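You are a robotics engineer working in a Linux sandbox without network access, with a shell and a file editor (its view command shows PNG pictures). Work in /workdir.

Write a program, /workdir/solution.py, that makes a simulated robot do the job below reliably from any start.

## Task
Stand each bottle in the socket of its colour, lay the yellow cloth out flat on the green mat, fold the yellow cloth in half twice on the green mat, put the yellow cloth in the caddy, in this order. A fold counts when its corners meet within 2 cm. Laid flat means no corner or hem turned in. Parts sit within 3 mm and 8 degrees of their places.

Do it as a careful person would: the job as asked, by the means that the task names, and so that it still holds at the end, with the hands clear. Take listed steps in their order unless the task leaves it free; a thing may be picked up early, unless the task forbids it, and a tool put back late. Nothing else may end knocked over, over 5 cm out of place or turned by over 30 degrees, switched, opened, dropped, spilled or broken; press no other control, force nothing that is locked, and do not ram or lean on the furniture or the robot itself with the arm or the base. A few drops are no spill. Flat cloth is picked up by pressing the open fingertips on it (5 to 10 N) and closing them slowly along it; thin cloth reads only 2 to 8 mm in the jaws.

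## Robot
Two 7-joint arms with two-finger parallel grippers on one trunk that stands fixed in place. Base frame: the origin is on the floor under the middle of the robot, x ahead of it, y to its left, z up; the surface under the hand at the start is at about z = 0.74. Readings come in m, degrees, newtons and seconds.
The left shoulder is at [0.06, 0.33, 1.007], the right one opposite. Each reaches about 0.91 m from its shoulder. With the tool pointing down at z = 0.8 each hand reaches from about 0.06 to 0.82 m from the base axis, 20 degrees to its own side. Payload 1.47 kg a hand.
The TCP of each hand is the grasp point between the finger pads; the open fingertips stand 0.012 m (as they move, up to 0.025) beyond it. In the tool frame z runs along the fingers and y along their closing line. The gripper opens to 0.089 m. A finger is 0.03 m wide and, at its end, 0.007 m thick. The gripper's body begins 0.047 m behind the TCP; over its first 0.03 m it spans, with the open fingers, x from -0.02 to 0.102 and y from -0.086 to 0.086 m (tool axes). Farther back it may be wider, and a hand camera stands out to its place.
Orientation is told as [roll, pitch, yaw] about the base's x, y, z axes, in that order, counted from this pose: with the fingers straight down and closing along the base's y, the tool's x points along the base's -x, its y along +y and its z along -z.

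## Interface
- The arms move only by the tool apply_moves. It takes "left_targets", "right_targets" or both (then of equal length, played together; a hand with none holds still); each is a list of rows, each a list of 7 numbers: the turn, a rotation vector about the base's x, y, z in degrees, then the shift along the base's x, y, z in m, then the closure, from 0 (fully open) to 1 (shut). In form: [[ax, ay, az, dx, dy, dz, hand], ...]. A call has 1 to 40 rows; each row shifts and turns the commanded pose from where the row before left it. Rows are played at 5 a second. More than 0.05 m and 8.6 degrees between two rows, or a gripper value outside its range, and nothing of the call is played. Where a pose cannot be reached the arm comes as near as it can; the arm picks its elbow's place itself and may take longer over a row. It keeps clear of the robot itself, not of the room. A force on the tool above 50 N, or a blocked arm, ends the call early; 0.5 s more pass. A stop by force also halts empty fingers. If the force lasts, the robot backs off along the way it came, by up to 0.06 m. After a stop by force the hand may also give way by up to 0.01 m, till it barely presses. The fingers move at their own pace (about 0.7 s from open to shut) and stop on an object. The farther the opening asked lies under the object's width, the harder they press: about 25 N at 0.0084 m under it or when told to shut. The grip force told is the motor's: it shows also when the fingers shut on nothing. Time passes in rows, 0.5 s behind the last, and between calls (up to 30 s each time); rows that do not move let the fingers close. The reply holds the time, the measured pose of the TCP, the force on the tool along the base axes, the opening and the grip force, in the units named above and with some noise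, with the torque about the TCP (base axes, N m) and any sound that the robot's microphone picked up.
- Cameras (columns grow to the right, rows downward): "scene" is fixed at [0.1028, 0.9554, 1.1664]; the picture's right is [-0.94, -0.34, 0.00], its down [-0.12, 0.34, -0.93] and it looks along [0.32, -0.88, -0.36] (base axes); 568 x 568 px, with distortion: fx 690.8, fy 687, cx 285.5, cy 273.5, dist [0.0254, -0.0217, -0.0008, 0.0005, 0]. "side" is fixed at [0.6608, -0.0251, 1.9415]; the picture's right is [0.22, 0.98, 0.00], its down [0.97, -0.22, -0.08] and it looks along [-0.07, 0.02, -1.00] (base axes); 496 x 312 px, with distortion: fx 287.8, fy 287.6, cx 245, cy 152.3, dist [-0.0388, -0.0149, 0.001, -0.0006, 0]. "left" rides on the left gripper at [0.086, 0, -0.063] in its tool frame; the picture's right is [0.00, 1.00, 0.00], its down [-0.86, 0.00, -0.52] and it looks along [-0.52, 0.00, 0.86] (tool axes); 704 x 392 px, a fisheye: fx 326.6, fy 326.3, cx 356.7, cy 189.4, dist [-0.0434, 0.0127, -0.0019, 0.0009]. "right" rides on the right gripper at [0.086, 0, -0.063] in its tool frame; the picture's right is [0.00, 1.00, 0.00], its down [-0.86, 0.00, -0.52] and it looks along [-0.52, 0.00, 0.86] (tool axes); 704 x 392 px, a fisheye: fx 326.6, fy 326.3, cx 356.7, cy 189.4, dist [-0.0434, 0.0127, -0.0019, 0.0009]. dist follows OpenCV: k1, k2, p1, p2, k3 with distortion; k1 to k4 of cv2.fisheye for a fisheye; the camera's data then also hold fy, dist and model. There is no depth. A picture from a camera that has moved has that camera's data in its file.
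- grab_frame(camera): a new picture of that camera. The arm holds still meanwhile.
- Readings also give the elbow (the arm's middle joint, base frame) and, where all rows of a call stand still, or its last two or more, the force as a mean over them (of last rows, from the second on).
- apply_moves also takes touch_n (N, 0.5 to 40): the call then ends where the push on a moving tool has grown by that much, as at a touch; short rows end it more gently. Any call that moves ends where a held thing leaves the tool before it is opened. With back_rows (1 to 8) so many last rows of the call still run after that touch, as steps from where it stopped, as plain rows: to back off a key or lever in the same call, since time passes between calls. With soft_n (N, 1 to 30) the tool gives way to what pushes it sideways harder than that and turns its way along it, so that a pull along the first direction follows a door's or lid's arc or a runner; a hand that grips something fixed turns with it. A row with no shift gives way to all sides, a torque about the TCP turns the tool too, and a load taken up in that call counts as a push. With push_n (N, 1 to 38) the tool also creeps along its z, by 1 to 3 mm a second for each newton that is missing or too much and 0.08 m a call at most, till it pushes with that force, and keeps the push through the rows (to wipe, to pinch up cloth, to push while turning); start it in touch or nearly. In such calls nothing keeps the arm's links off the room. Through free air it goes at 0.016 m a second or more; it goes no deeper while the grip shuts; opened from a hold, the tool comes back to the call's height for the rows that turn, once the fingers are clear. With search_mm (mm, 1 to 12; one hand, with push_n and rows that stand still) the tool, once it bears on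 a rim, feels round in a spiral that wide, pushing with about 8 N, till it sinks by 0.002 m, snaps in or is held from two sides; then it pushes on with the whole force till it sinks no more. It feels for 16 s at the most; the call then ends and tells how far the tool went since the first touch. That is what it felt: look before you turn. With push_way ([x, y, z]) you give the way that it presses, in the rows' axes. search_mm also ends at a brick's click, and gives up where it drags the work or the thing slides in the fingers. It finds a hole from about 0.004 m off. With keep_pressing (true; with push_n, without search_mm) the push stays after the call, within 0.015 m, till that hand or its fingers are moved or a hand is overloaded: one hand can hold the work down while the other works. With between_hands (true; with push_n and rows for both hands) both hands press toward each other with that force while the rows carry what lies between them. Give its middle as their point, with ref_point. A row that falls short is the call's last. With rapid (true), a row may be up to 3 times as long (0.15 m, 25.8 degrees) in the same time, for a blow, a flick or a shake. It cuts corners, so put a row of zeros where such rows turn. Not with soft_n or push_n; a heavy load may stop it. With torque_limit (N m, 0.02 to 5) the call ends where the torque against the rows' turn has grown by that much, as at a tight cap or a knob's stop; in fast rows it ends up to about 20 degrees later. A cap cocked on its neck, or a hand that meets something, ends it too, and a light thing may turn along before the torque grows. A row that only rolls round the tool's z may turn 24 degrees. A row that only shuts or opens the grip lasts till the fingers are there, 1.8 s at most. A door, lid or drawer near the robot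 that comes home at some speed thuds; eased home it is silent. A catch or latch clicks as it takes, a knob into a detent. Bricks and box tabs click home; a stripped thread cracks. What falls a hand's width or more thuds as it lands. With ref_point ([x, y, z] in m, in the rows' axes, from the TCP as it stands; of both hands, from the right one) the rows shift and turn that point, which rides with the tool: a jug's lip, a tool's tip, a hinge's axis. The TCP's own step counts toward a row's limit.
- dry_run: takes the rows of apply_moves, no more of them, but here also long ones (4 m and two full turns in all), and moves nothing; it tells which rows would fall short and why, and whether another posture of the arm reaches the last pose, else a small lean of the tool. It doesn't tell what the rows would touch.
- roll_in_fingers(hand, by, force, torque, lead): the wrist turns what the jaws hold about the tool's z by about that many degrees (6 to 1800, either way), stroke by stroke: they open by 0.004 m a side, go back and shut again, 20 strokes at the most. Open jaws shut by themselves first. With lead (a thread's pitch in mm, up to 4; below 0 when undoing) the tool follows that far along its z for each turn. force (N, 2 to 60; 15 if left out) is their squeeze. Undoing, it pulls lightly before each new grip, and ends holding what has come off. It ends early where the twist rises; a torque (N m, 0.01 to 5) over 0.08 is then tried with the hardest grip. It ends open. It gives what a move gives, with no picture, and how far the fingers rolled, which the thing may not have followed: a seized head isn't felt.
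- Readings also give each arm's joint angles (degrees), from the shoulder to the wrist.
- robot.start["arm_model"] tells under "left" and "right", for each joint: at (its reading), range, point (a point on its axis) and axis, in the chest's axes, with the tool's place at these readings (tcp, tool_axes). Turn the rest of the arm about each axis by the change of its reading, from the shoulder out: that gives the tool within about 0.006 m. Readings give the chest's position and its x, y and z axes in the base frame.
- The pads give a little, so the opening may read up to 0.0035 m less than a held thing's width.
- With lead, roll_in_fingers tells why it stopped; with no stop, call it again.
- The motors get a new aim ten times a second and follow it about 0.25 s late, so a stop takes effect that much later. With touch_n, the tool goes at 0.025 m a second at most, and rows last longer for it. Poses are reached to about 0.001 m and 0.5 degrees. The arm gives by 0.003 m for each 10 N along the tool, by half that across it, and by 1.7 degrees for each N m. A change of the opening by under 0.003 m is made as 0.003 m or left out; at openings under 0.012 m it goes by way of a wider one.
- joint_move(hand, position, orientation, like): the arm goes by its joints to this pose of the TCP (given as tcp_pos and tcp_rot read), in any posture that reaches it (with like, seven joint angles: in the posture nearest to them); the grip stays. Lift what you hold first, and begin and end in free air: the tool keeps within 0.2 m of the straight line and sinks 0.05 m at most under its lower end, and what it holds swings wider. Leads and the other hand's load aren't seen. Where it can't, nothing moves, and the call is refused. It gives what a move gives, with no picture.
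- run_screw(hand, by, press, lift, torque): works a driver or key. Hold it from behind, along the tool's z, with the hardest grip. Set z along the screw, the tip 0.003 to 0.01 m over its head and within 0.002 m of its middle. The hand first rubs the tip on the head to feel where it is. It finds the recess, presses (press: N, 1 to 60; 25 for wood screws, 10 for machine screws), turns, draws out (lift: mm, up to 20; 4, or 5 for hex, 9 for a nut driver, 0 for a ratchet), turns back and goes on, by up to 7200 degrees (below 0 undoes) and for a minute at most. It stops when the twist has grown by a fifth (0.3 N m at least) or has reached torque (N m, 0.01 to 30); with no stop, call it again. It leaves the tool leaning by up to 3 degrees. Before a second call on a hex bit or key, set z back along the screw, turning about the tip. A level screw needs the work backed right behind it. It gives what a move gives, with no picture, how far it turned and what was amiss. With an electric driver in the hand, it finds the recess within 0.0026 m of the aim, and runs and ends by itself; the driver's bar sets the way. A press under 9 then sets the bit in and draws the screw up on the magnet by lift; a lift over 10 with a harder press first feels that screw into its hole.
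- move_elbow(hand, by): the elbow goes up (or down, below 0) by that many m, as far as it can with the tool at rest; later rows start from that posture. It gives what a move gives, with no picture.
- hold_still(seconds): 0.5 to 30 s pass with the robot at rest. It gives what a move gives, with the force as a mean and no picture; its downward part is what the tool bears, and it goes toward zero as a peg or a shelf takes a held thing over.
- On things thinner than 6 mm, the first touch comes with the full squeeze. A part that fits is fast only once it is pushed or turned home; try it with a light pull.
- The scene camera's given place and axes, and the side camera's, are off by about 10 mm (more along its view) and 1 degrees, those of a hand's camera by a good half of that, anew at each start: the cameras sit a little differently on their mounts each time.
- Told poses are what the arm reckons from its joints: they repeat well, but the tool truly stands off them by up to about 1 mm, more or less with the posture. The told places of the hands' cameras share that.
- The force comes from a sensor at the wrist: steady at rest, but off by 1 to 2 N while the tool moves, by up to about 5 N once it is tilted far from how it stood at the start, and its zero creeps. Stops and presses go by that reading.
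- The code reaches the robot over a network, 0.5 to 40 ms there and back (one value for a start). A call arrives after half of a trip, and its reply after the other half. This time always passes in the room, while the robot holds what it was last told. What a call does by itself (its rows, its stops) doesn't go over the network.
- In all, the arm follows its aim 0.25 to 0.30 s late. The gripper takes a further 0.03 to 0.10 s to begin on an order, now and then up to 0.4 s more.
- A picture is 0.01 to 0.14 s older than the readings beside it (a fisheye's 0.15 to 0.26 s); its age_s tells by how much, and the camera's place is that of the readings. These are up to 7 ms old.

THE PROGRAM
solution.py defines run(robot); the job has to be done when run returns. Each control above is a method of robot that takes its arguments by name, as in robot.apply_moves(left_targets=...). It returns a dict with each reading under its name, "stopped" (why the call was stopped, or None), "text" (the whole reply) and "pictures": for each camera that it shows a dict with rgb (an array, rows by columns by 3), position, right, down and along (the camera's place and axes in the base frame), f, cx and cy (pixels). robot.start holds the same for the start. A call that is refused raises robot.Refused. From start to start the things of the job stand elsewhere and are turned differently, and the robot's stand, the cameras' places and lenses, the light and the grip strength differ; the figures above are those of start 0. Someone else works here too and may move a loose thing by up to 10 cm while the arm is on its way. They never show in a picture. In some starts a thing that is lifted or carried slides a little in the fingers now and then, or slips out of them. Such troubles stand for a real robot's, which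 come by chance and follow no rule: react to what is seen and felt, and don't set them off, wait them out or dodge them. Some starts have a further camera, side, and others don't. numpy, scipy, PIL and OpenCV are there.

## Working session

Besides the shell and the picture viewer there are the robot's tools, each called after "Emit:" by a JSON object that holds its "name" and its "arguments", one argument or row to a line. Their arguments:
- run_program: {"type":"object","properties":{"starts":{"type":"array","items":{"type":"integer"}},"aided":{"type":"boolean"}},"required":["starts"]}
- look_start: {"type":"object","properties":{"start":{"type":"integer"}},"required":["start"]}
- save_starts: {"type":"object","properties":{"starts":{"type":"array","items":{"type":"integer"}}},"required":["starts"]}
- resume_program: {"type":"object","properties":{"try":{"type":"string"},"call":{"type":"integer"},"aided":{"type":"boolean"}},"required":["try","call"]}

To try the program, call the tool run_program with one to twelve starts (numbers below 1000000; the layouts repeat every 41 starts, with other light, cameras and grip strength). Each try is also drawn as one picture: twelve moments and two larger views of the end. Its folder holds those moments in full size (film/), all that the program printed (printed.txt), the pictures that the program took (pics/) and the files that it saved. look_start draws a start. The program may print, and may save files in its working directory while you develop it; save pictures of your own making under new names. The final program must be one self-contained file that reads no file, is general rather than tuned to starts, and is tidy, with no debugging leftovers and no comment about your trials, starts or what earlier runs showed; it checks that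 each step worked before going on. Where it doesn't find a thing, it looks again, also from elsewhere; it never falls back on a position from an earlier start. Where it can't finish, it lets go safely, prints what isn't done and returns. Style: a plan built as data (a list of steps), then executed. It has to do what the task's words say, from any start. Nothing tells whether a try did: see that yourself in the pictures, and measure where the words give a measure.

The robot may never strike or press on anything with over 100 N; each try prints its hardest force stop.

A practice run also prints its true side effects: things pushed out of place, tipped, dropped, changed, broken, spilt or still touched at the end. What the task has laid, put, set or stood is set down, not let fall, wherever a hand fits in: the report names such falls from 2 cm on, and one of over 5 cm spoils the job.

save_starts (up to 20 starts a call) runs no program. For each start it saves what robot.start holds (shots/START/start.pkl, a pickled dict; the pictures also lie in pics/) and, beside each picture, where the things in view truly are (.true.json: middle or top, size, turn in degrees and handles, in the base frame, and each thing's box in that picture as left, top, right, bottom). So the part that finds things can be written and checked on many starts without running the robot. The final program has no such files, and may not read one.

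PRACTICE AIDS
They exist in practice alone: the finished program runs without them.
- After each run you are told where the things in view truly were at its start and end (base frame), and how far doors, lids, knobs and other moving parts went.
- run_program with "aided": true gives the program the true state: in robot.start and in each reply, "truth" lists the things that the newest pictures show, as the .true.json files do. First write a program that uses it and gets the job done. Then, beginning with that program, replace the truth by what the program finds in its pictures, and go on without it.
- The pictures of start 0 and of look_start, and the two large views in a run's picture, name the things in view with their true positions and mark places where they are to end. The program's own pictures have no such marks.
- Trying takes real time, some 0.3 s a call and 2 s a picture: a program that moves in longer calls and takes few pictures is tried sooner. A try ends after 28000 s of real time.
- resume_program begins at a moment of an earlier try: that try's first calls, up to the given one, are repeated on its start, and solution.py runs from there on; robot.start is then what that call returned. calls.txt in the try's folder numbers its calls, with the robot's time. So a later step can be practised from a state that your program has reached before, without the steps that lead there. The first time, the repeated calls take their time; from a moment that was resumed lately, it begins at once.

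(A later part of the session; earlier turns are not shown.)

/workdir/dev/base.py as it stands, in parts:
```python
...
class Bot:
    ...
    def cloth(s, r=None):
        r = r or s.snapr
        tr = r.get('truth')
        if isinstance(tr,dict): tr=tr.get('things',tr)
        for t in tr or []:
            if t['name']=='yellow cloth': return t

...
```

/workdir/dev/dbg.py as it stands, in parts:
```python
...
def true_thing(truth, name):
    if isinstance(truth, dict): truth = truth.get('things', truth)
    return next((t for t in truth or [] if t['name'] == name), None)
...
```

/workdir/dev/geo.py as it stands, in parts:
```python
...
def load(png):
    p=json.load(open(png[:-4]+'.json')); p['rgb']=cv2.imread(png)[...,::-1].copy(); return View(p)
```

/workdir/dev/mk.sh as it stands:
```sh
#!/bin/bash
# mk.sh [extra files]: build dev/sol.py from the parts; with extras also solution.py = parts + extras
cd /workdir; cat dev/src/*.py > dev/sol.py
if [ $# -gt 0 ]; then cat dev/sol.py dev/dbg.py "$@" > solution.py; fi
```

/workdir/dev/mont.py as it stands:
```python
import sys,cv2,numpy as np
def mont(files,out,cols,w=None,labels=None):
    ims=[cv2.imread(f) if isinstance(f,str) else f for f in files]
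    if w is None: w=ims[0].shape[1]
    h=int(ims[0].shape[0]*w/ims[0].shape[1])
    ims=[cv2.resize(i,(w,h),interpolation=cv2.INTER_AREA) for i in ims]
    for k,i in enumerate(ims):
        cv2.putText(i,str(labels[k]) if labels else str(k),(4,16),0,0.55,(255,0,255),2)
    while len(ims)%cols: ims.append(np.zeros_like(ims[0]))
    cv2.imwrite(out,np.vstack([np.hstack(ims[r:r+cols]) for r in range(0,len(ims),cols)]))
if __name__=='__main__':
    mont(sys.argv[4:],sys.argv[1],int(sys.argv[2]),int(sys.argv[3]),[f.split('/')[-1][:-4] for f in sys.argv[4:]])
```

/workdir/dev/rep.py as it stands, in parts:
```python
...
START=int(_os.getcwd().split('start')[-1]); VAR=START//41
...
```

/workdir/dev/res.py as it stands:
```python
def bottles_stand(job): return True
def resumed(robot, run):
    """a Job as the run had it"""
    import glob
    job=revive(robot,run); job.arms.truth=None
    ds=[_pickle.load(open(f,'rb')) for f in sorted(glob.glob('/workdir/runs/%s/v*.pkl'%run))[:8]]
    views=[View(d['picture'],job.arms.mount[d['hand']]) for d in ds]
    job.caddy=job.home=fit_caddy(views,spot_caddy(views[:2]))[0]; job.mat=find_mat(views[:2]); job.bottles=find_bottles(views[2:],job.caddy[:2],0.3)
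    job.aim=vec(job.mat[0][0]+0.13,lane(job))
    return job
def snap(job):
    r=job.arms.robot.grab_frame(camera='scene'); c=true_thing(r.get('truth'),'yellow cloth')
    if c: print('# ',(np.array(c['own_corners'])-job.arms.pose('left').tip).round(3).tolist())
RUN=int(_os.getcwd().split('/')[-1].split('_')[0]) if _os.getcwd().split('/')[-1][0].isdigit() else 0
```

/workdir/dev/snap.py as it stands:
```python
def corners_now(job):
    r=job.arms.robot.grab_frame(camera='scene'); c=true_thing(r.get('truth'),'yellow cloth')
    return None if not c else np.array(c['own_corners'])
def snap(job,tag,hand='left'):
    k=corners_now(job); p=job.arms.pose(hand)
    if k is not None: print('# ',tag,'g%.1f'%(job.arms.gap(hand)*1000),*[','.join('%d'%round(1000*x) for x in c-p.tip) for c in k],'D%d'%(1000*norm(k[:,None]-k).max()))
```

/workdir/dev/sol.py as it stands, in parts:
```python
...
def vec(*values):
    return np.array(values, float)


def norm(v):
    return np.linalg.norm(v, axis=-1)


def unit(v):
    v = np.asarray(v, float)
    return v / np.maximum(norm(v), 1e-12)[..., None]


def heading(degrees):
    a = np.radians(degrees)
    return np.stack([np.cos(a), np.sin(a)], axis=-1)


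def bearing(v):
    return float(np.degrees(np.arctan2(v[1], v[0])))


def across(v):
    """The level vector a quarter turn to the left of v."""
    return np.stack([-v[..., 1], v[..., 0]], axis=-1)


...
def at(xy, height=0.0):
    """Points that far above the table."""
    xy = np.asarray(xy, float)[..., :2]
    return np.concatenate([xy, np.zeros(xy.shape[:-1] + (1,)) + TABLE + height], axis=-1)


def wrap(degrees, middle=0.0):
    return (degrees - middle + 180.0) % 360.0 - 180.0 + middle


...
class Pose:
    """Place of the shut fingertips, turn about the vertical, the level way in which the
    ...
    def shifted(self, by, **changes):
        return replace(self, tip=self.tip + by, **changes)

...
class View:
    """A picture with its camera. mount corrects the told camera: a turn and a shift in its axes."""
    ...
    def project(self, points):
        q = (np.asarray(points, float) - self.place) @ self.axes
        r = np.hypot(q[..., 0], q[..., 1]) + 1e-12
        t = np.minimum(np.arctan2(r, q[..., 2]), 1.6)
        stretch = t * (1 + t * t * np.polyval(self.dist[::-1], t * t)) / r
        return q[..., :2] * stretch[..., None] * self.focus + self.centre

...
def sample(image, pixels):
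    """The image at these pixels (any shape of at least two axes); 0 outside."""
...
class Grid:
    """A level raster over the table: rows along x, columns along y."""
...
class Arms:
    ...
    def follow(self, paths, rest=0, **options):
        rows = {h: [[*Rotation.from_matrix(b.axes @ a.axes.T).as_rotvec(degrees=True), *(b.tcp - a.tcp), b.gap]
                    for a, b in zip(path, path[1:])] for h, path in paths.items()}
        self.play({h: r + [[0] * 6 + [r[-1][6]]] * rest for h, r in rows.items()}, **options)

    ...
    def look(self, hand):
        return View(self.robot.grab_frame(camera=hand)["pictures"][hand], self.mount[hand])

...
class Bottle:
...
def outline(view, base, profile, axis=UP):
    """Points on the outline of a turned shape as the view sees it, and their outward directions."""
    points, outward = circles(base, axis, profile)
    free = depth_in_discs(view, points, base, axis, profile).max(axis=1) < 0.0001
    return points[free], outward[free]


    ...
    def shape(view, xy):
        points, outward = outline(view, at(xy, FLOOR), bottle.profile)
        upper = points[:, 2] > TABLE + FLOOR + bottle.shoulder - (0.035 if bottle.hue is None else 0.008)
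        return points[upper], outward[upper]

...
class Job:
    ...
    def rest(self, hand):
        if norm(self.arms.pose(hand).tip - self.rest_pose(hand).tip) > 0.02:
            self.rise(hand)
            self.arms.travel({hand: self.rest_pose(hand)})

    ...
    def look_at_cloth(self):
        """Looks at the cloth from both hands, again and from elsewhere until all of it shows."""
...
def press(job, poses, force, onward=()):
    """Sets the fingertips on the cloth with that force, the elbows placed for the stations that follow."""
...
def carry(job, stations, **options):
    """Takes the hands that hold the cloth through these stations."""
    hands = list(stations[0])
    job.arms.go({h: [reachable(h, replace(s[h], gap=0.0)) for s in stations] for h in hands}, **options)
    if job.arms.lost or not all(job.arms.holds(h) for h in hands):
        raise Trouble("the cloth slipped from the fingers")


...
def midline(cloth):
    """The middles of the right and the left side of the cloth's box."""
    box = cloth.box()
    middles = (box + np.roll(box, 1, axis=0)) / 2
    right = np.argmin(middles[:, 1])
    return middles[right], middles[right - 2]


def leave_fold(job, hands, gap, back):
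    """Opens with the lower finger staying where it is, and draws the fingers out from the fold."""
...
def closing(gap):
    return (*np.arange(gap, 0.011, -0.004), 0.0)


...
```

```bash
cd /workdir/runs; cat 095*/printed.txt; cat 074*/printed.txt; grep -v caddy 095*/log.txt | cut -c1-200 | tail -32; cat ../dev/hands2.py; ls 095*/
```

```text
# look 2 start A0.52 |0.51 z 10 10 9 4 t169
# pinched 4.8 from 43
#  up g3.0 -70,-22,18 -71,111,-88 -72,112,-89 -62,-26,-6 D171
#  down g3.0 -72,2,28 -75,30,0 -76,31,-1 -60,-6,-4 D41
# look 7 fold_second A0.26 box 154 158 158 159 f9 |0.26 z 12 9 8 7 d 37 xy 37 t198
#  [[300.0, 462.0, 12.0], [300.0, 460.0, 9.0], [300.0, 461.0, 8.0], [307.0, 426.0, 7.0]]
# look 2 start A0.53 |0.50 z 8 8 9 1 t153
# L 0.317 w 0.159 u -90 slack [np.float64(0.13)]
#  pressed g44.7 -79,-304,9 -74,8,9 -76,12,10 -78,-300,2 D316
# M [-0.05, 0.12, 0.05] [-4.9, -1.4, 14.2]
#  shut g7.5 -82,-284,6 -64,27,5 -64,33,1 -81,-280,-1 D317
# gaps [0.0075]
#  up g7.5 -75,-223,-61 -62,28,-7 -56,34,-13 -75,-218,-68 D262
#  top g7.3 -79,-157,-115 -61,26,-3 -63,29,-5 -78,-152,-122 D216
#  laid g6.5 -78,-34,-2 -67,12,17 -66,21,20 -78,-30,-10 D60
#  left g23.5 -78,0,-94 -71,-1,-89 -74,6,-91 -78,5,-99 D13
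# look 6 fold_second A0.27 box 157 158 161 161 f5 |0.26 z 6 11 9 1 d 14 xy 9 t182
   . n3 t169.8 r5 l[0.3645, 0.4827, 1.0601] y180 l[22.0, -0.0] F[-0.1, -0.2, 0.0] g14.4 b[0.16 1.25] p[0.15 1.25] r[0.3654, 0.143, 1.0595] y-180 l[22.0, -0.0] F[-0.5, -0.6, 0.6] g15.2 b[-0.21  1.29] p
# look 2 start A0.52 |0.51 z 10 10 9 4 t169
   . n12 t173.2 r3 r[0.2686, -0.3198, 0.9997] y-180 l[-0.0, 0.0] F[0.2, 0.1, 0.1] g88.8 b[-0.36  1.22] p[-0.36  1.22] 
   . n10 t176.6 r3 l[0.3802, 0.1674, 0.8848] y181 l[0.0, 2.0] F[-0.2, 0.0, -0.2] g42.5 b[0.15 1.24] p[0.15 1.24] 
   . n4 t178.3 r2 l[0.3788, 0.1662, 0.7549] y181 l[-0.0, 2.0] F[-0.1, -0.2, 0.1] g42.5 b[0.19 1.28] p[0.24 1.31] 
   . n3 t180.3 r3 l[0.3789, 0.1659, 0.7438] y181 l[-0.0, 2.0] F[-0.2, -0.2, -0.1] g42.5 b[0.17 1.27] p[0.17 1.27] 
   . n3 t181.5 r4 l[0.3805, 0.1642, 0.7392] y181 l[-0.0, 2.0] F[-6.4, 1.9, 21.9] g44.4 b[0.16 1.27] p[0.17 1.27] 
   . n8 t183.7 r11 l[0.3815, 0.1832, 0.7408] y181 l[-0.0, 6.0] F[-0.7, -2.9, 11.0] g4.8 b[0.16 1.27] p[0.15 1.26] 
# pinched 4.8 from 43
   . n16 t187.6 r19 l[0.3742, 0.3483, 0.8379] y181 l[0.0, -14.0] F[0.2, -0.1, 0.2] g3.0 b[0.19 1.29] p[0.2  1.29] 
#  up g3.0 -70,-22,18 -71,111,-88 -72,112,-89 -62,-26,-6 D171
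   . n10 t190.3 r14 l[0.3763, 0.4291, 0.7501] y180 l[1.0, -45.0] F[0.1, 0.4, 0.5] g3.0 b[0.36 1.27] p[0.36 1.27] 
#  down g3.0 -72,2,28 -75,30,0 -76,31,-1 -60,-6,-4 D41
   . n2 t191.4 r4 l[0.3767, 0.4201, 0.759] y180 l[1.0, -45.0] F[0.1, 0.6, 0.2] g23.7 b[0.35 1.27] p[0.35 1.27] 
   . n5 t193.0 r4 l[0.3753, 0.4658, 0.8388] y180 l[1.0, -45.0] F[0.1, 0.7, 0.2] g23.7 b[0.34 1.28] p[0.34 1.28] 
   . n3 t194.2 r1 l[0.3755, 0.4649, 0.9395] y180 l[1.0, -45.0] F[0.1, 0.6, 0.2] g23.7 b[0.31 1.3 ] p[0.31 1.3 ] 
   . n16 t198.1 r5 l[0.3661, 0.5572, 1.0607] y180 l[22.0, -0.0] F[-0.2, -0.2, -0.5] g13.7 b[0.17 1.28] p[0.17 1.28] r[0.3673, 0.2163, 1.0605] y-180 l[22.0, 0.0] F[-0.4, -0.5, 0.3] g14.1 b[-0.17  1.27]
# look 7 fold_second A0.26 box 154 158 158 159 f9 |0.26 z 12 9 8 7 d 37 xy 37 t198
#  [[300.0, 462.0, 12.0], [300.0, 460.0, 9.0], [300.0, 461.0, 8.0], [307.0, 426.0, 7.0]]
import glob,cv2,sys,numpy as np
from mont import mont
ims=[]
for r in sys.argv[1:]:
    fs=[f for f in sorted(glob.glob('/workdir/runs/%s/pics/*left.png'%r))][-4:]
    ims+=[cv2.resize(cv2.imread(f)[40:392,137:577],None,fx=0.9,fy=0.9,interpolation=cv2.INTER_AREA) for f in fs]
mont(ims,'m1.png',4)
calls.txt
film
film.png
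log.txt
pics
printed.txt
solution.py
v001.pkl
v002.pkl
v003.pkl
v004.pkl
v005.pkl
v006.pkl
v007.pkl
```

```bash
cd /workdir/dev; cat > x5.py <<'E'
def scoop_path(job,edge,inward,bite,beyond,t,yaw):
    aside=abs((job.cloth.outline-edge)@across(inward))
    edge=edge+inward*((job.cloth.outline[aside<0.02]-edge)@inward).min()
    return [Pose(at(edge+(bite-gap/2)*inward,t/2),yaw,inward*np.degrees(t/max(gap+0.007,0.017)),gap) for gap in closing(bite+beyond)]
def swing(fold, way, length, yaw, lean, floor=0.0):
    stations = []
    for angle, share in ((90, 0.0), (70, 0.33), (45, 0.7), (25, 1.0), (12, 1.0)):
        along, height = length * heading(angle) * (0.485 + 0.5 / heading(angle).sum())
        stations.append(Pose(at(fold + along * way, floor + height + 0.002), yaw, -share * lean * way))
    return [{"left": pose} for pose in (*stations, Pose(at(fold + length * way, floor + 0.011), yaw, -lean * way))]
def fold_c(job,bite,off):
    right,left=midline(job.cloth); way=unit(left-right); right,left=right+off*across(way),left+off*across(way)
    middle,length=(left+right)/2,norm(left-right)/2-bite; yaw=bearing(way)+90
    st=swing(middle,-way,length,yaw,20)[-3:0:-1]+swing(middle,way,length,yaw,45)
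    path=scoop_path(job,right,way,bite,0.006,0.002,yaw); job.rest('right'); arms=job.arms
    press(job,{'left':path[0]},10,st); arms.follow({'left':path},push_n=10,push_way=[0,0,-1]); snap(job,'shut'); arms.look('left')
    job.aim=(middle+left)/2
    carry(job,st[:4],step=0.015); snap(job,'up'); arms.look('left'); carry(job,st[4:],step=0.015); snap(job,'down'); arms.look('left')
    leave_fold(job,['left'],0.024,0.045)
def run(robot):
    job=resumed(robot,'045_start%d'%START); job.look_at_cloth(); LAST[0]='fold_second'
    fold_c(job,*{97:(0.037,0.045),98:(0.037,0.045),99:(0.026,0.045),100:(0.026,0.045)}.get(RUN,(0.037,0.04))); job.look_at_cloth()
    print('# ',(1000*(np.array(true_thing(job.arms.truth,'yellow cloth')['own_corners'])-(0,0,.74))).round().tolist())
E
./mk.sh dev/rep.py dev/res.py dev/snap.py dev/x5.py
```

```text
(no output)
```

Emit:
{"name": "resume_program", "arguments": {
  "try": "045_start83",
  "call": 75,
  "aided": true
}}

```text
start 83: the program ran to its end; ended at 183 s after 26 calls; force stops 0; side effects: none; picture: runs/097_start83/film.png
truly, at the start (base frame, m): bike wash bottle middle [0.368, -0.117, 0.803], turned -110.0 degrees; wet lube bottle middle [0.36, -0.039, 0.799], turned -97.0 degrees; chain cleaner bottle middle [0.37, 0.035, 0.798], turned -84.0 degrees; dry lube bottle middle [0.472, 0.037, 0.799], turned -70.0 degrees; frame polish bottle middle [0.465, -0.035, 0.794], turned -70.0 degrees; tyre sealant bottle middle [0.474, -0.115, 0.801], turned -70.0 degrees; yellow cloth middle [0.503, 0.299, 0.76], its own corners [[0.525, 0.154, 0.741], [0.514, 0.3, 0.741], [0.388, 0.401, 0.741], [0.598, 0.312, 0.741]], 30% lying open; green mat top [0.56, 0.125, 0.74], turned -90.0 degrees; caddy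 top [0.425, -0.041, 0.744], turned -90.0 degrees; folded red jersey middle [0.455, -0.375, 0.771], turned -89.0 degrees; care caddy middle [0.46, -0.075, 0.755], turned -90.0 degrees; folded red jersey middle [0.465, -0.37, 0.75], turned -91.0 degrees
truly, at the end (base frame, m): bike wash bottle middle [0.368, -0.117, 0.803], turned -110.0 degrees; wet lube bottle middle [0.36, -0.039, 0.799], turned -97.0 degrees; chain cleaner bottle middle [0.37, 0.035, 0.798], turned -84.0 degrees; dry lube bottle middle [0.472, 0.037, 0.799], turned -70.0 degrees; frame polish bottle middle [0.465, -0.035, 0.794], turned -70.0 degrees; tyre sealant bottle middle [0.474, -0.115, 0.801], turned -70.0 degrees; yellow cloth middle [0.412, 0.381, 0.746], its own corners [[0.355, 0.461, 0.759], [0.353, 0.47, 0.748], [0.352, 0.475, 0.748], [0.348, 0.436, 0.749]], 28% lying open; green mat top [0.56, 0.125, 0.74], turned -90.0 degrees; caddy top [0.425, -0.041, 0.744], turned -90.0 degrees; new bearing middle [0.588, 0.613, 0.762], turned -90.0 degrees
# look 2 start A0.53 |0.50 z 8 8 9 1 t152
# pinched 7.3 from 43
#  shut g7.3 -27,-5,6 -30,282,6 -32,287,6 -28,-10,-1 D297
#  up g3.2 -27,-1,8 -24,151,-108 -25,155,-108 -29,-2,3 D194
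#  down g3.2 -27,5,8 -26,37,-1 -27,42,-1 -29,3,5 D39
# look 7 fold_second A0.28 box 159 160 164 176 f8 |0.28 z 19 8 8 9 d 39 xy 39 t183
#  [[355.0, 461.0, 19.0], [353.0, 470.0, 8.0], [352.0, 475.0, 8.0], [348.0, 436.0, 9.0]]
```

Emit:
{"name": "resume_program", "arguments": {
  "try": "090_start44",
  "call": 91,
  "aided": true
}}

```text
start 44: the program ran to its end; ended at 197 s after 23 calls; force stops 0; side effects: none; picture: runs/098_start44/film.png
truly, at the start (base frame, m): bike wash bottle middle [0.318, -0.117, 0.803], turned -110.0 degrees; wet lube bottle middle [0.31, -0.039, 0.799], turned -97.0 degrees; chain cleaner bottle middle [0.32, 0.035, 0.798], turned -84.0 degrees; dry lube bottle middle [0.422, 0.037, 0.799], turned -70.0 degrees; frame polish bottle middle [0.415, -0.035, 0.794], turned -70.0 degrees; tyre sealant bottle middle [0.424, -0.115, 0.801], turned -70.0 degrees; yellow cloth middle [0.466, 0.319, 0.761], its own corners [[0.502, 0.196, 0.743], [0.498, 0.315, 0.741], [0.348, 0.428, 0.741], [0.551, 0.316, 0.746]], 30% lying open; green mat top [0.51, 0.125, 0.74], turned -90.0 degrees; caddy top [0.375, -0.041, 0.744], turned -90.0 degrees; folded red jersey middle [0.405, -0.375, 0.771], turned -89.0 degrees; folded red jersey middle [0.415, -0.371, 0.75], turned -91.0 degrees; care caddy middle [0.41, -0.075, 0.755], turned -90.0 degrees
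truly, at the end (base frame, m): bike wash bottle middle [0.318, -0.117, 0.803], turned -110.0 degrees; wet lube bottle middle [0.31, -0.039, 0.799], turned -97.0 degrees; chain cleaner bottle middle [0.32, 0.035, 0.798], turned -84.0 degrees; dry lube bottle middle [0.422, 0.037, 0.799], turned -70.0 degrees; frame polish bottle middle [0.415, -0.035, 0.794], turned -70.0 degrees; tyre sealant bottle middle [0.424, -0.115, 0.801], turned -70.0 degrees; yellow cloth middle [0.369, 0.383, 0.746], its own corners [[0.301, 0.463, 0.751], [0.301, 0.459, 0.749], [0.3, 0.461, 0.748], [0.304, 0.45, 0.75]], 25% lying open; green mat top [0.51, 0.125, 0.74], turned -90.0 degrees; caddy top [0.375, -0.041, 0.744], turned -90.0 degrees; new bearing middle [0.538, 0.613, 0.762], turned -90.0 degrees
# look 2 start A0.52 |0.51 z 10 10 9 4 t169
# pinched 4.1 from 43
#  shut g4.1 -26,-1,32 -33,277,9 -34,278,8 -28,-6,17 D284
#  up g3.7 -25,2,31 -29,149,-108 -30,150,-109 -29,-2,15 D203
#  down g3.7 -26,21,21 -29,30,-1 -30,32,-2 -29,10,13 D26
# look 7 fold_second A0.26 box 153 156 158 160 f4 |0.25 z 11 9 8 10 d 13 xy 13 t196
#  [[301.0, 463.0, 11.0], [301.0, 459.0, 9.0], [300.0, 461.0, 8.0], [304.0, 450.0, 10.0]]
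```

Emit:
{"name": "resume_program", "arguments": {
  "try": "045_start83",
  "call": 75,
  "aided": true
}}

```text
start 83: the program ran to its end; ended at 182 s after 26 calls; force stops 0; side effects: none; picture: runs/099_start83/film.png
truly, at the start (base frame, m): bike wash bottle middle [0.368, -0.117, 0.803], turned -110.0 degrees; wet lube bottle middle [0.36, -0.039, 0.799], turned -97.0 degrees; chain cleaner bottle middle [0.37, 0.035, 0.798], turned -84.0 degrees; dry lube bottle middle [0.472, 0.037, 0.799], turned -70.0 degrees; frame polish bottle middle [0.465, -0.035, 0.794], turned -70.0 degrees; tyre sealant bottle middle [0.474, -0.115, 0.801], turned -70.0 degrees; yellow cloth middle [0.503, 0.299, 0.76], its own corners [[0.525, 0.154, 0.741], [0.514, 0.3, 0.741], [0.388, 0.401, 0.741], [0.598, 0.312, 0.741]], 30% lying open; green mat top [0.56, 0.125, 0.74], turned -90.0 degrees; caddy top [0.425, -0.041, 0.744], turned -90.0 degrees; folded red jersey middle [0.455, -0.375, 0.771], turned -89.0 degrees; care caddy middle [0.46, -0.075, 0.755], turned -90.0 degrees; folded red jersey middle [0.465, -0.37, 0.75], turned -91.0 degrees
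truly, at the end (base frame, m): bike wash bottle middle [0.368, -0.117, 0.803], turned -110.0 degrees; wet lube bottle middle [0.36, -0.039, 0.799], turned -97.0 degrees; chain cleaner bottle middle [0.37, 0.035, 0.798], turned -84.0 degrees; dry lube bottle middle [0.472, 0.037, 0.799], turned -70.0 degrees; frame polish bottle middle [0.465, -0.035, 0.794], turned -70.0 degrees; tyre sealant bottle middle [0.474, -0.115, 0.801], turned -70.0 degrees; yellow cloth middle [0.412, 0.356, 0.745], its own corners [[0.349, 0.446, 0.746], [0.352, 0.467, 0.748], [0.35, 0.471, 0.748], [0.33, 0.204, 0.747]], 36% lying open; green mat top [0.56, 0.125, 0.74], turned -90.0 degrees; caddy top [0.425, -0.041, 0.744], turned -90.0 degrees; new bearing middle [0.588, 0.613, 0.762], turned -90.0 degrees
# look 2 start A0.53 |0.50 z 8 8 9 1 t152
# pinched 5.5 from 32
#  shut g5.5 -33,-5,1 -31,294,5 -33,298,6 -33,-2,-2 D303
#  up g2.0 -32,2,1 -24,150,-120 -26,154,-119 -25,-155,-127 D309
#  down g1.3 -32,2,-3 -28,20,-1 -29,24,-1 -49,-241,-5 D265
# look 7 fold_second A0.37 box 155 158 207 287 f12 |0.36 z 6 8 8 7 d 268 xy 268 t181
#  [[349.0, 446.0, 6.0], [352.0, 467.0, 8.0], [350.0, 471.0, 8.0], [330.0, 204.0, 7.0]]
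```

Emit:
{"name": "resume_program", "arguments": {
  "try": "090_start44",
  "call": 91,
  "aided": true
}}

```text
start 44: the program crashed; ended at 184 s after 12 calls; force stops 0; side effects: none; picture: runs/100_start44/film.png
truly, at the start (base frame, m): bike wash bottle middle [0.318, -0.117, 0.803], turned -110.0 degrees; wet lube bottle middle [0.31, -0.039, 0.799], turned -97.0 degrees; chain cleaner bottle middle [0.32, 0.035, 0.798], turned -84.0 degrees; dry lube bottle middle [0.422, 0.037, 0.799], turned -70.0 degrees; frame polish bottle middle [0.415, -0.035, 0.794], turned -70.0 degrees; tyre sealant bottle middle [0.424, -0.115, 0.801], turned -70.0 degrees; yellow cloth middle [0.466, 0.319, 0.761], its own corners [[0.502, 0.196, 0.743], [0.498, 0.315, 0.741], [0.348, 0.428, 0.741], [0.551, 0.316, 0.746]], 30% lying open; green mat top [0.51, 0.125, 0.74], turned -90.0 degrees; caddy top [0.375, -0.041, 0.744], turned -90.0 degrees; folded red jersey middle [0.405, -0.375, 0.771], turned -89.0 degrees; folded red jersey middle [0.415, -0.371, 0.75], turned -91.0 degrees; care caddy middle [0.41, -0.075, 0.755], turned -90.0 degrees
truly, at the end (base frame, m): bike wash bottle middle [0.318, -0.117, 0.803], turned -110.0 degrees; wet lube bottle middle [0.31, -0.039, 0.799], turned -97.0 degrees; chain cleaner bottle middle [0.32, 0.035, 0.798], turned -84.0 degrees; dry lube bottle middle [0.422, 0.037, 0.799], turned -70.0 degrees; frame polish bottle middle [0.415, -0.035, 0.794], turned -70.0 degrees; tyre sealant bottle middle [0.424, -0.115, 0.801], turned -70.0 degrees; yellow cloth middle [0.374, 0.308, 0.742], its own corners [[0.302, 0.159, 0.748], [0.301, 0.459, 0.749], [0.301, 0.461, 0.749], [0.301, 0.158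, 0.744]], 51% lying open; green mat top [0.51, 0.125, 0.74], turned -90.0 degrees; caddy top [0.375, -0.041, 0.744], turned -90.0 degrees; care caddy middle [0.41, -0.075, 0.755], turned -90.0 degrees; folded red jersey middle [0.405, -0.375, 0.771], turned -89.0 degrees; folded red jersey middle [0.415, -0.371, 0.75], turned -91.0 degrees; red junior jersey middle [0.723, 0.349, 0.772], its own corners (two of the hem, then the upper outer ends) [[0.644, 0.345, 0.741], [0.716, 0.353, 0.741], [0.772, 0.251, 0.741], [0.668, 0.426, 0.741]], the middle of its top edge [0.807, 0.327, 0.745], 21% lying open
# look 2 start A0.52 |0.51 z 10 10 9 4 t170
# pinched 3.7 from 32
#  shut g3.7 -28,-10,3 -36,286,7 -36,288,7 -33,-7,0 D298
Traceback (most recent call last):
  File "solution.py", line 1815, in run
    fold_c(job,*{97:(0.037,0.045),98:(0.037,0.045),99:(0.026,0.045),100:(0.026,0.045)}.get(RUN,(0.037,0.04))); job.look_at_cloth()
    ~~~~~~^^^^^^^^^^^^^^^^^^^^^^^^^^^^^^^^^^^^^^^^^^^^^^^^^^^^^^^^^^^^^^^^^^^^^^^^^^^^^^^^^^^^^^^^^^^^^^^^^^^
  File "solution.py", line 1811, in fold_c
    carry(job,st[:4],step=0.015); snap(job,'up'); arms.look('left'); carry(job,st[4:],step=0.015); snap(job,'down'); arms.look('left')
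    ~~~~~^^^^^^^^^^^^^^^^^^^^^^^
  File "solution.py", line 1249, in carry
    raise Trouble("the cloth slipped from the fingers")
<run_path>.Trouble: the cloth slipped from the fingers
```

```bash
cd /workdir/dev; cat > hands3.py <<'E'
import glob,cv2,sys,numpy as np
from mont import mont
ims=[]
for r in sys.argv[1:]:
    fs=[f for f in sorted(glob.glob('/workdir/runs/%s/pics/*left.png'%r))]
    ims+=[cv2.resize(cv2.imread(f)[110:330,217:497],None,fx=1.4,fy=1.4,interpolation=cv2.INTER_CUBIC) for f in fs[1:5]]
mont(ims,'m1.png',4)
E
python3 hands3.py 097_start83 098_start44; sed -n 1,200p ../runs/097_start83/log.txt | grep -v caddy | cut -c1-130 | sed -n 5,16p
```

```text
   . n10 t159.5 r3 l[0.3796, 0.1619, 0.885] y180 l[0.0, 2.0] F[0.0, 0.0, -0.1] g43.2 b[0.1  1.19] p[0.1  1.19] 
   . tuck left [-43.0, -41.0, 65.0, 141.0, 38.0, 66.0, -3.0] [-24.0, -25.0, 51.0, 142.0, 21.0, 57.0, 11.0] [[-0.01, 0.25, 1.29], [
   . n4 t162.1 r2 l[0.3798, 0.1609, 0.7556] y180 l[0.0, 3.0] F[0.2, -0.4, 0.1] g43.2 b[0.24 1.31] p[0.25 1.31] 
   . n3 t163.2 r2 l[0.3786, 0.1622, 0.7438] y180 l[0.0, 2.0] F[0.2, -0.1, 0.0] g43.2 b[0.25 1.31] p[0.25 1.31] 
   . n3 t164.3 r4 l[0.3794, 0.1616, 0.7395] y180 l[0.0, 2.0] F[-5.1, 1.6, 17.0] g44.5 b[0.25 1.3 ] p[0.25 1.31] 
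   . n8 t167.0 r11 l[0.3822, 0.1807, 0.7431] y180 l[0.0, 7.0] F[0.9, -3.5, 12.9] g7.3 b[0.25 1.3 ] p[0.25 1.3 ] 
# pinched 7.3 from 43
#  shut g7.3 -27,-5,6 -30,282,6 -32,287,6 -28,-10,-1 D297
   . n14 t171.2 r17 l[0.376, 0.3143, 0.8565] y180 l[-1.0, 0.0] F[0.0, -0.3, -0.4] g3.2 b[0.19 1.28] p[0.18 1.27] 
#  up g3.2 -27,-1,8 -24,151,-108 -25,155,-108 -29,-2,3 D194
   . n14 t174.6 r15 l[0.3793, 0.4324, 0.7504] y180 l[0.0, -45.0] F[-0.4, -0.2, 0.1] g3.2 b[0.35 1.26] p[0.35 1.26] 
#  down g3.2 -27,5,8 -26,37,-1 -27,42,-1 -29,3,5 D39
```

View /workdir/dev/m1.png

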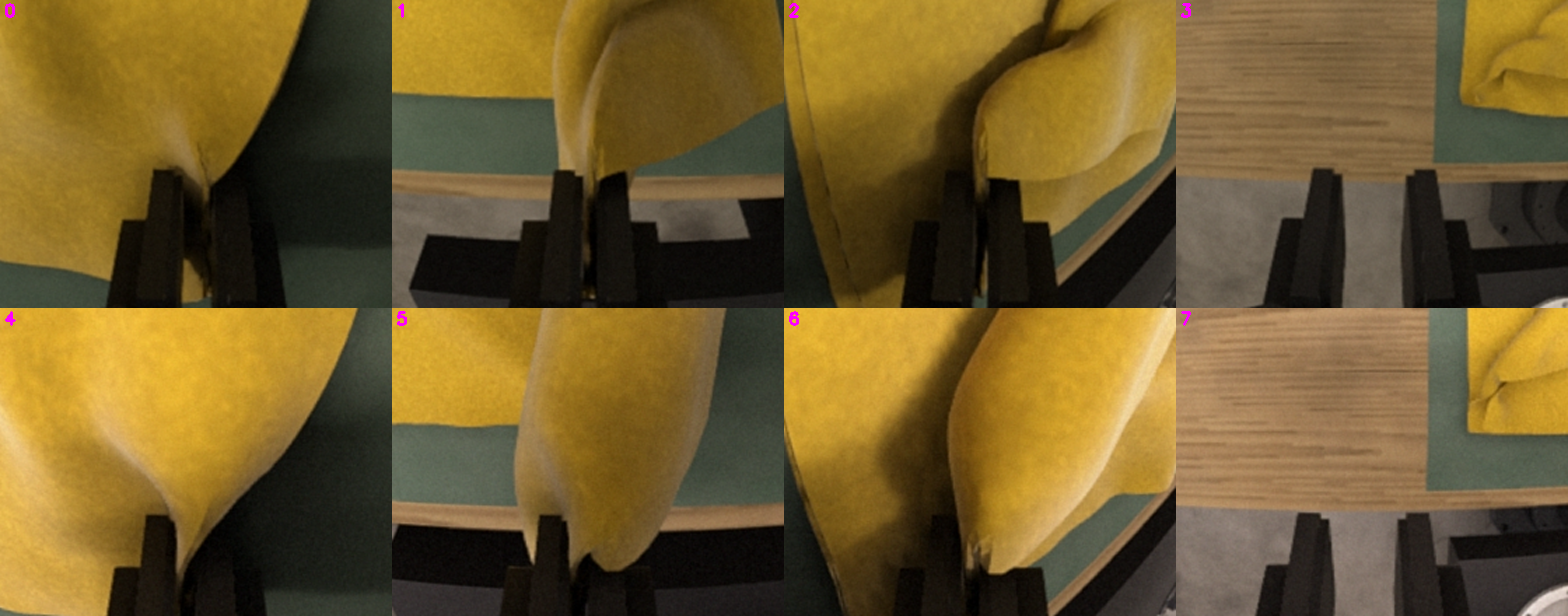

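```bash
cd /workdir/dev; tail -3 ../runs/097_start83/calls.txt | cut -c1-100; tail -2 ../runs/095_start44/calls.txt | cut -c1-100; cat > x6.py <<'E'
def stroke(job,holding,way,length,force=6):
    arms=job.arms; yaw=wrap(bearing(way)+90,180)
    start=Pose(at(holding+0.006*way),yaw,gap=0.012)
    job.rest('right'); press(job,{'left':start},force)
    arms.follow({'left':[start.shifted(np.append(way*(gap-0.012)/2,0),gap=gap) for gap in np.arange(0.012,length+0.001,0.004)]},push_n=force,push_way=[0,0,-1]); arms.look('left')
def final(job): print('# ',(1000*(np.array(true_thing(job.arms.truth,'yellow cloth')['own_corners'])-(0,0,.74))).round().tolist())
def run(robot):
    job=resumed(robot,'045_start%d'%START); job.aim=vec(job.mat[0][0]+0.13,0.38); LAST[0]='fold_second'; job.look_at_cloth(); final(job)
    box=job.cloth.box(); k=np.argmax(box@(-1,1)); c=box[k]; 
    a,b=unit(box[k-1]-c),unit(box[(k+1)%4]-c); back,aside=(a,b) if a[1]<b[1] else (b,a)
    stroke(job,c+0.078*back+0.02*aside,-back,0.086); job.look_at_cloth(); final(job)
E
./mk.sh dev/rep.py dev/res.py dev/snap.py dev/x6.py
```

```text
99 183.2 s apply_moves
100 183.2 s grab_frame
101 183.2 s grab_frame
112 198.1 s grab_frame
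113 198.2 s grab_frame
```

Emit:
{"name": "resume_program", "arguments": {
  "try": "097_start83",
  "call": 101,
  "aided": true
}}

```text
start 83: the program ran to its end; ended at 212 s after 18 calls; force stops 0; side effects: none; picture: runs/101_start83/film.png
truly, at the start (base frame, m): bike wash bottle middle [0.368, -0.117, 0.803], turned -110.0 degrees; wet lube bottle middle [0.36, -0.039, 0.799], turned -97.0 degrees; chain cleaner bottle middle [0.37, 0.035, 0.798], turned -84.0 degrees; dry lube bottle middle [0.472, 0.037, 0.799], turned -70.0 degrees; frame polish bottle middle [0.465, -0.035, 0.794], turned -70.0 degrees; tyre sealant bottle middle [0.474, -0.115, 0.801], turned -70.0 degrees; yellow cloth middle [0.503, 0.299, 0.76], its own corners [[0.525, 0.154, 0.741], [0.514, 0.3, 0.741], [0.388, 0.401, 0.741], [0.598, 0.312, 0.741]], 30% lying open; green mat top [0.56, 0.125, 0.74], turned -90.0 degrees; caddy top [0.425, -0.041, 0.744], turned -90.0 degrees; folded red jersey middle [0.455, -0.375, 0.771], turned -89.0 degrees; care caddy middle [0.46, -0.075, 0.755], turned -90.0 degrees; folded red jersey middle [0.465, -0.37, 0.75], turned -91.0 degrees
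truly, at the end (base frame, m): bike wash bottle middle [0.368, -0.117, 0.803], turned -110.0 degrees; wet lube bottle middle [0.36, -0.039, 0.799], turned -97.0 degrees; chain cleaner bottle middle [0.37, 0.035, 0.798], turned -84.0 degrees; dry lube bottle middle [0.472, 0.037, 0.799], turned -70.0 degrees; frame polish bottle middle [0.465, -0.035, 0.794], turned -70.0 degrees; tyre sealant bottle middle [0.474, -0.115, 0.801], turned -70.0 degrees; yellow cloth middle [0.412, 0.388, 0.746], its own corners [[0.351, 0.474, 0.75], [0.353, 0.476, 0.745], [0.353, 0.481, 0.745], [0.345, 0.44, 0.751]], 28% lying open; green mat top [0.56, 0.125, 0.74], turned -90.0 degrees; caddy top [0.425, -0.041, 0.744], turned -90.0 degrees; new bearing middle [0.588, 0.613, 0.762], turned -90.0 degrees; scrap tin middle [0.675, 0.575, 0.754], turned -90.0 degrees; care caddy middle [0.46, -0.075, 0.755], turned -90.0 degrees
# look 2 fold_second A0.29 box 159 160 166 178 f7 |0.28 z 19 8 8 9 d 39 xy 39 t189
#  [[355.0, 461.0, 19.0], [353.0, 470.0, 8.0], [352.0, 475.0, 8.0], [348.0, 436.0, 9.0]]
# look 5 fold_second A0.29 box 159 160 166 180 f6 |0.28 z 10 5 5 11 d 42 xy 42 t212
#  [[351.0, 474.0, 10.0], [353.0, 476.0, 5.0], [353.0, 481.0, 5.0], [345.0, 440.0, 11.0]]
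```

Emit:
{"name": "resume_program", "arguments": {
  "try": "095_start44",
  "call": 113,
  "aided": true
}}

```text
start 44: the program ran to its end; ended at 224 s after 14 calls; force stops 0; side effects: none; picture: runs/102_start44/film.png
truly, at the start (base frame, m): bike wash bottle middle [0.318, -0.117, 0.803], turned -110.0 degrees; wet lube bottle middle [0.31, -0.039, 0.799], turned -97.0 degrees; chain cleaner bottle middle [0.32, 0.035, 0.798], turned -84.0 degrees; dry lube bottle middle [0.422, 0.037, 0.799], turned -70.0 degrees; frame polish bottle middle [0.415, -0.035, 0.794], turned -70.0 degrees; tyre sealant bottle middle [0.424, -0.115, 0.801], turned -70.0 degrees; yellow cloth middle [0.466, 0.319, 0.761], its own corners [[0.502, 0.196, 0.743], [0.498, 0.315, 0.741], [0.348, 0.428, 0.741], [0.551, 0.316, 0.746]], 30% lying open; green mat top [0.51, 0.125, 0.74], turned -90.0 degrees; caddy top [0.375, -0.041, 0.744], turned -90.0 degrees; folded red jersey middle [0.405, -0.375, 0.771], turned -89.0 degrees; folded red jersey middle [0.415, -0.371, 0.75], turned -91.0 degrees; care caddy middle [0.41, -0.075, 0.755], turned -90.0 degrees
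truly, at the end (base frame, m): bike wash bottle middle [0.318, -0.117, 0.803], turned -110.0 degrees; wet lube bottle middle [0.31, -0.039, 0.799], turned -97.0 degrees; chain cleaner bottle middle [0.32, 0.035, 0.798], turned -84.0 degrees; dry lube bottle middle [0.422, 0.037, 0.799], turned -70.0 degrees; frame polish bottle middle [0.415, -0.035, 0.794], turned -70.0 degrees; tyre sealant bottle middle [0.424, -0.115, 0.801], turned -70.0 degrees; yellow cloth middle [0.374, 0.389, 0.745], its own corners [[0.299, 0.465, 0.748], [0.3, 0.463, 0.746], [0.299, 0.465, 0.744], [0.307, 0.443, 0.747]], 26% lying open; green mat top [0.51, 0.125, 0.74], turned -90.0 degrees; caddy top [0.375, -0.041, 0.744], turned -90.0 degrees; new bearing middle [0.538, 0.613, 0.762], turned -90.0 degrees; scrap tin middle [0.625, 0.575, 0.754], turned -90.0 degrees; care caddy middle [0.41, -0.075, 0.755], turned -90.0 degrees
# look 2 fold_second A0.26 box 155 158 158 158 f8 |0.26 z 12 9 8 7 d 37 xy 37 t203
#  [[300.0, 462.0, 12.0], [300.0, 460.0, 9.0], [300.0, 461.0, 8.0], [307.0, 426.0, 7.0]]
# look 5 fold_second A0.27 box 154 158 158 159 f10 |0.26 z 8 6 4 7 d 24 xy 23 t223
#  [[299.0, 465.0, 8.0], [300.0, 463.0, 6.0], [299.0, 465.0, 4.0], [307.0, 443.0, 7.0]]
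```

```bash
cd /workdir/dev; cat > close.py <<'E'
import glob,cv2,sys,pickle,numpy as np
from mont import mont
import sol
from sol import View, at, sample, Grid
def top(f,c,half=0.11,cell=0.00055):
    d=pickle.load(open(f,'rb')); v=View(d['picture'],d['mount'])
    g=Grid(c-half,c+half,cell); im=sample(v.rgb,v.project(at(g.xy,0.006)))[::-1,::-1]
    return np.ascontiguousarray(im[...,::-1].clip(0,255).astype(np.uint8))
def cloth(f):
    t=pickle.load(open(f,'rb'))['truth']
    t=t.get('things',t) if isinstance(t,dict) else t
    return next(x for x in t if x['name']=='yellow cloth')
if __name__=='__main__':
    ims=[]
    for a in sys.argv[1:]:
        r,n=a.split(':'); 
        for k in n.split(','):
            f=glob.glob('/workdir/runs/%s*/v%03d.pkl'%(r,int(k)))[0]; c=cloth(f)
            ims.append(top(f,np.array(c['middle'][:2])))
    mont(ims,'m1.png',4)
E
python3 close.py 101:1,4 102:1,4; python3 - <<'E'
import cv2,glob,numpy as np
a=cv2.imread('/workdir/dev/m1.png')
b=[cv2.resize(cv2.imread(sorted(glob.glob('/workdir/runs/%s*/pics/*left.png'%r))[1])[60:330,150:560],(a.shape[1]//2,526),interpolation=cv2.INTER_CUBIC) for r in (101,102)]
cv2.imwrite('/workdir/dev/m1.png',np.vstack([a,np.hstack(b)]))
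E
```

```text
Traceback (most recent call last):
  File "/workdir/dev/close.py", line 19, in <module>
    ims.append(top(f,np.array(c['middle'][:2])))
                              ~^^^^^^^^^^
KeyError: 'middle'
```

View /workdir/dev/m1.png

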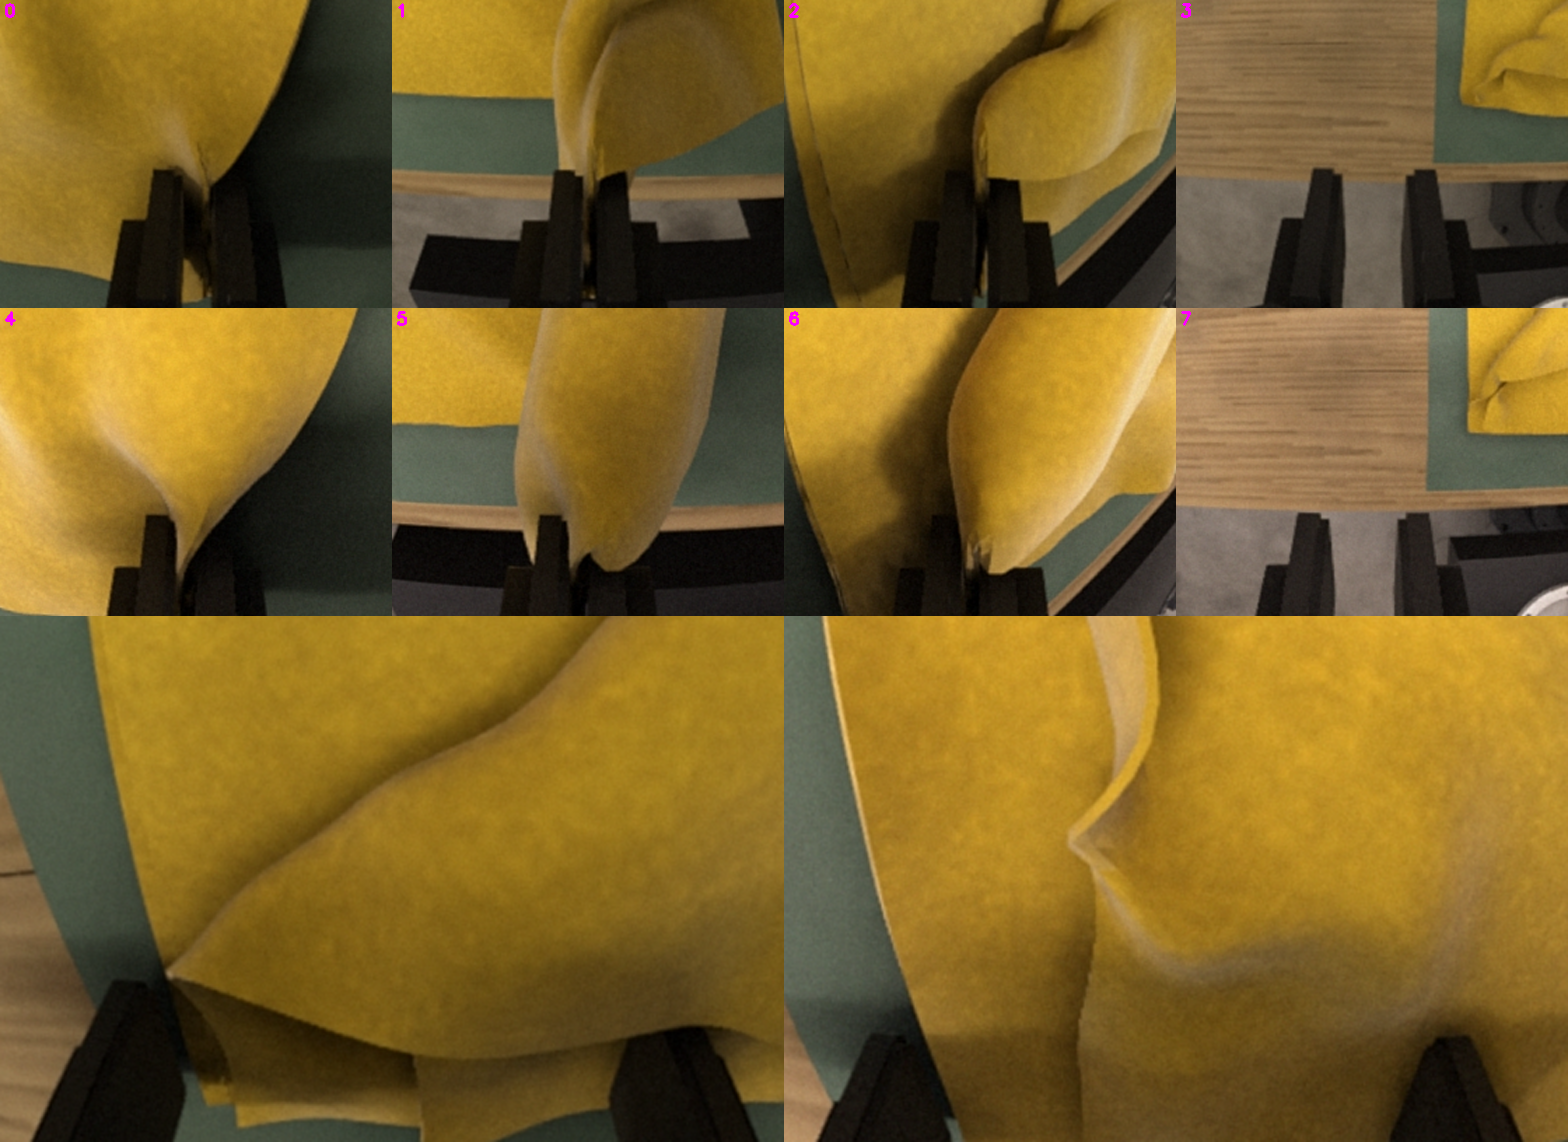

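```bash
cd /workdir/dev; sed -n '/^def fold_second/,/^def folded_once/p' src_v2/60_fold.py; ls src_v1 src_v2; grep -h "fold_second A" ../runs/064_*/printed.txt ../runs/05[5-9]_*/printed.txt ../runs/06[0-3]_*/printed.txt | cut -c1-110 | head -40
```

```text
def fold_second(job):
    """Lifts the strip by the middle of its fold, so that it hangs by its diagonal, and pulls it onto the mat."""
    arms, (right, left) = job.arms, midline(job.cloth)
    forward, gap = -across(unit(left - right)), SECOND_GAPS[job.pinches % len(SECOND_GAPS)]
    job.pinches, job.relaid = job.pinches + 1, 0
    job.rest("right")
    pose = pinch_pose("left", (left + right) / 2 + (CLOTH / 4 - 0.021) * forward, bearing(forward) + 180, gap, obstacles(job))
    stations = over_the_edge(job, DIAGONAL)
    pinch(job, {"left": pose}, stations)
    if arms.gap("left") > 0.0095:
        arms.play({"left": [[0] * 6 + [g] for g in np.arange(0.016, gap + 0.005, 0.004)]}, push_n=7.5, push_way=[0, 0, -1])
        raise Trouble("the cloth bunched in the fingers")
    carry(job, [{"left": pose.shifted(SECOND_LAY[0][1] * UP, lean=DIAGONAL * forward)}], step=0.02)
    lay_down(job, stations, vec(1, 0))


def lift_by_corner(job, onward):
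    """Takes all four layers at the corner where the folds meet, and lifts until they hang."""
    box, outline = job.cloth.box(), job.cloth.outline
    k = np.argmax(box @ job.fold_way)
    out = unit(box[k] - box[k - 2])
    corner = box[k] + out * ((outline - box[k]) @ out).max()
    job.rest("right")
    pose = pinch_pose("left", corner - 0.01 * out, wrap(bearing(out) + 90, 150), 0.044, obstacles(job))
    pinch(job, {"left": pose}, onward, toward=-out)
    if job.arms.gap("left") < 0.0028:
        job.arms.set_gap(["left"], 0.044, rest=1)
        raise Trouble("the fingers missed some of the layers")
    carry(job, [{"left": Pose(at(corner - back * out, height), pose.yaw, -lean * out)}
                for back, height, lean in ((0.035, 0.05, 10), (0.15, 0.21, 0), (0.17, 0.27, 0))], step=0.02)


def even_out(job):
    """Lets the layers hang straight from the corner that joins them, and lays them down anew."""
    job.relaid += 1
    stations = over_the_edge(job, 0)
    lift_by_corner(job, stations)
    lay_down(job, stations, vec(1, 0))


def folded_once(job):
src_v1:
10_core.py
20_caddy.py
25_cloth.py
30_job.py
40_bottles.py
45_room.py
50_spread.py
60_fold.py

src_v2:
10_core.py
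20_caddy.py
25_cloth.py
30_job.py
40_bottles.py
45_room.py
50_spread.py
60_fold.py
70_plan.py
# look 44 fold_second A0.27 box 153 153 166 170 f16 |0.28 z 1 6 1 8 d 31 xy 31 t581
# look 42 fold_second A0.27 box 155 156 166 169 f12 |0.27 z 4 1 7 1 d 21 xy 21 t540
# look 42 fold_second A0.27 box 157 158 164 168 f10 |0.27 z 1 21 19 2 d 24 xy 16 t538
# look 36 fold_second A0.30 box 155 165 175 201 f34 |0.31 z 4 2 1 1 d 69 xy 69 t435
# look 42 fold_second A0.27 box 157 158 162 183 f24 |0.28 z 5 1 2 1 d 45 xy 45 t528
# look 34 fold_second A0.27 box 153 156 162 171 f15 |0.27 z 17 5 1 12 d 28 xy 25 t416
# look 34 fold_second A0.27 box 153 160 164 167 f13 |0.27 z 15 1 2 12 d 24 xy 20 t409
# look 38 fold_second A0.27 box 145 151 165 190 f27 |0.27 z 2 3 1 14 d 55 xy 54 t435
# look 54 fold_second A0.27 box 153 155 169 171 f18 |0.28 z 2 10 1 8 d 29 xy 29 t728
# look 64 fold_second A0.26 box 156 157 162 163 f11 |0.27 z 22 1 1 12 d 28 xy 19 t632
# look 42 fold_second A0.26 box 157 157 159 160 f7 |0.26 z 16 1 3 5 d 16 xy 9 t553
# look 50 fold_second A0.26 box 154 159 163 164 f12 |0.26 z 9 12 1 1 d 107 xy 107 t510
# look 34 fold_second A0.24 box 147 155 161 161 f14 |0.25 z 3 1 1 4 d 147 xy 147 t404
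# look 36 fold_second A0.27 box 156 156 164 166 f11 |0.27 z 1 15 6 9 d 17 xy 15 t465
# look 36 fold_second A0.29 box 144 168 186 206 f47 |0.30 z 2 1 9 1 d 103 xy 103 t423
# look 38 fold_second A0.53 box 158 160 315 317 f7 |0.52 z 7 1 1 7 d 314 xy 314 t468
# look 40 fold_second A0.28 box 159 159 164 168 f10 |0.27 z 9 7 2 1 d 16 xy 16 t504
# look 44 fold_second A0.30 box 157 161 172 184 f10 |0.30 z 2 7 8 1 d 47 xy 47 t528
# look 51 fold_second A0.26 box 156 159 160 161 f8 |0.27 z 19 1 1 2 d 20 xy 12 t640
# look 4 fold_second A0.27 box 152 156 168 171 f13 |0.28 z 20 5 5 21 d 29 xy 25 t201
# look 4 fold_second A0.27 box 156 157 165 172 f12 |0.28 z 12 1 1 5 d 24 xy 21 t202
# look 4 fold_second A0.30 box 153 161 187 190 f21 |0.29 z 4 3 1 1 d 62 xy 62 t188
# look 4 fold_second A0.24 box 145 155 157 160 f15 |0.25 z 11 1 1 6 d 28 xy 28 t182
```

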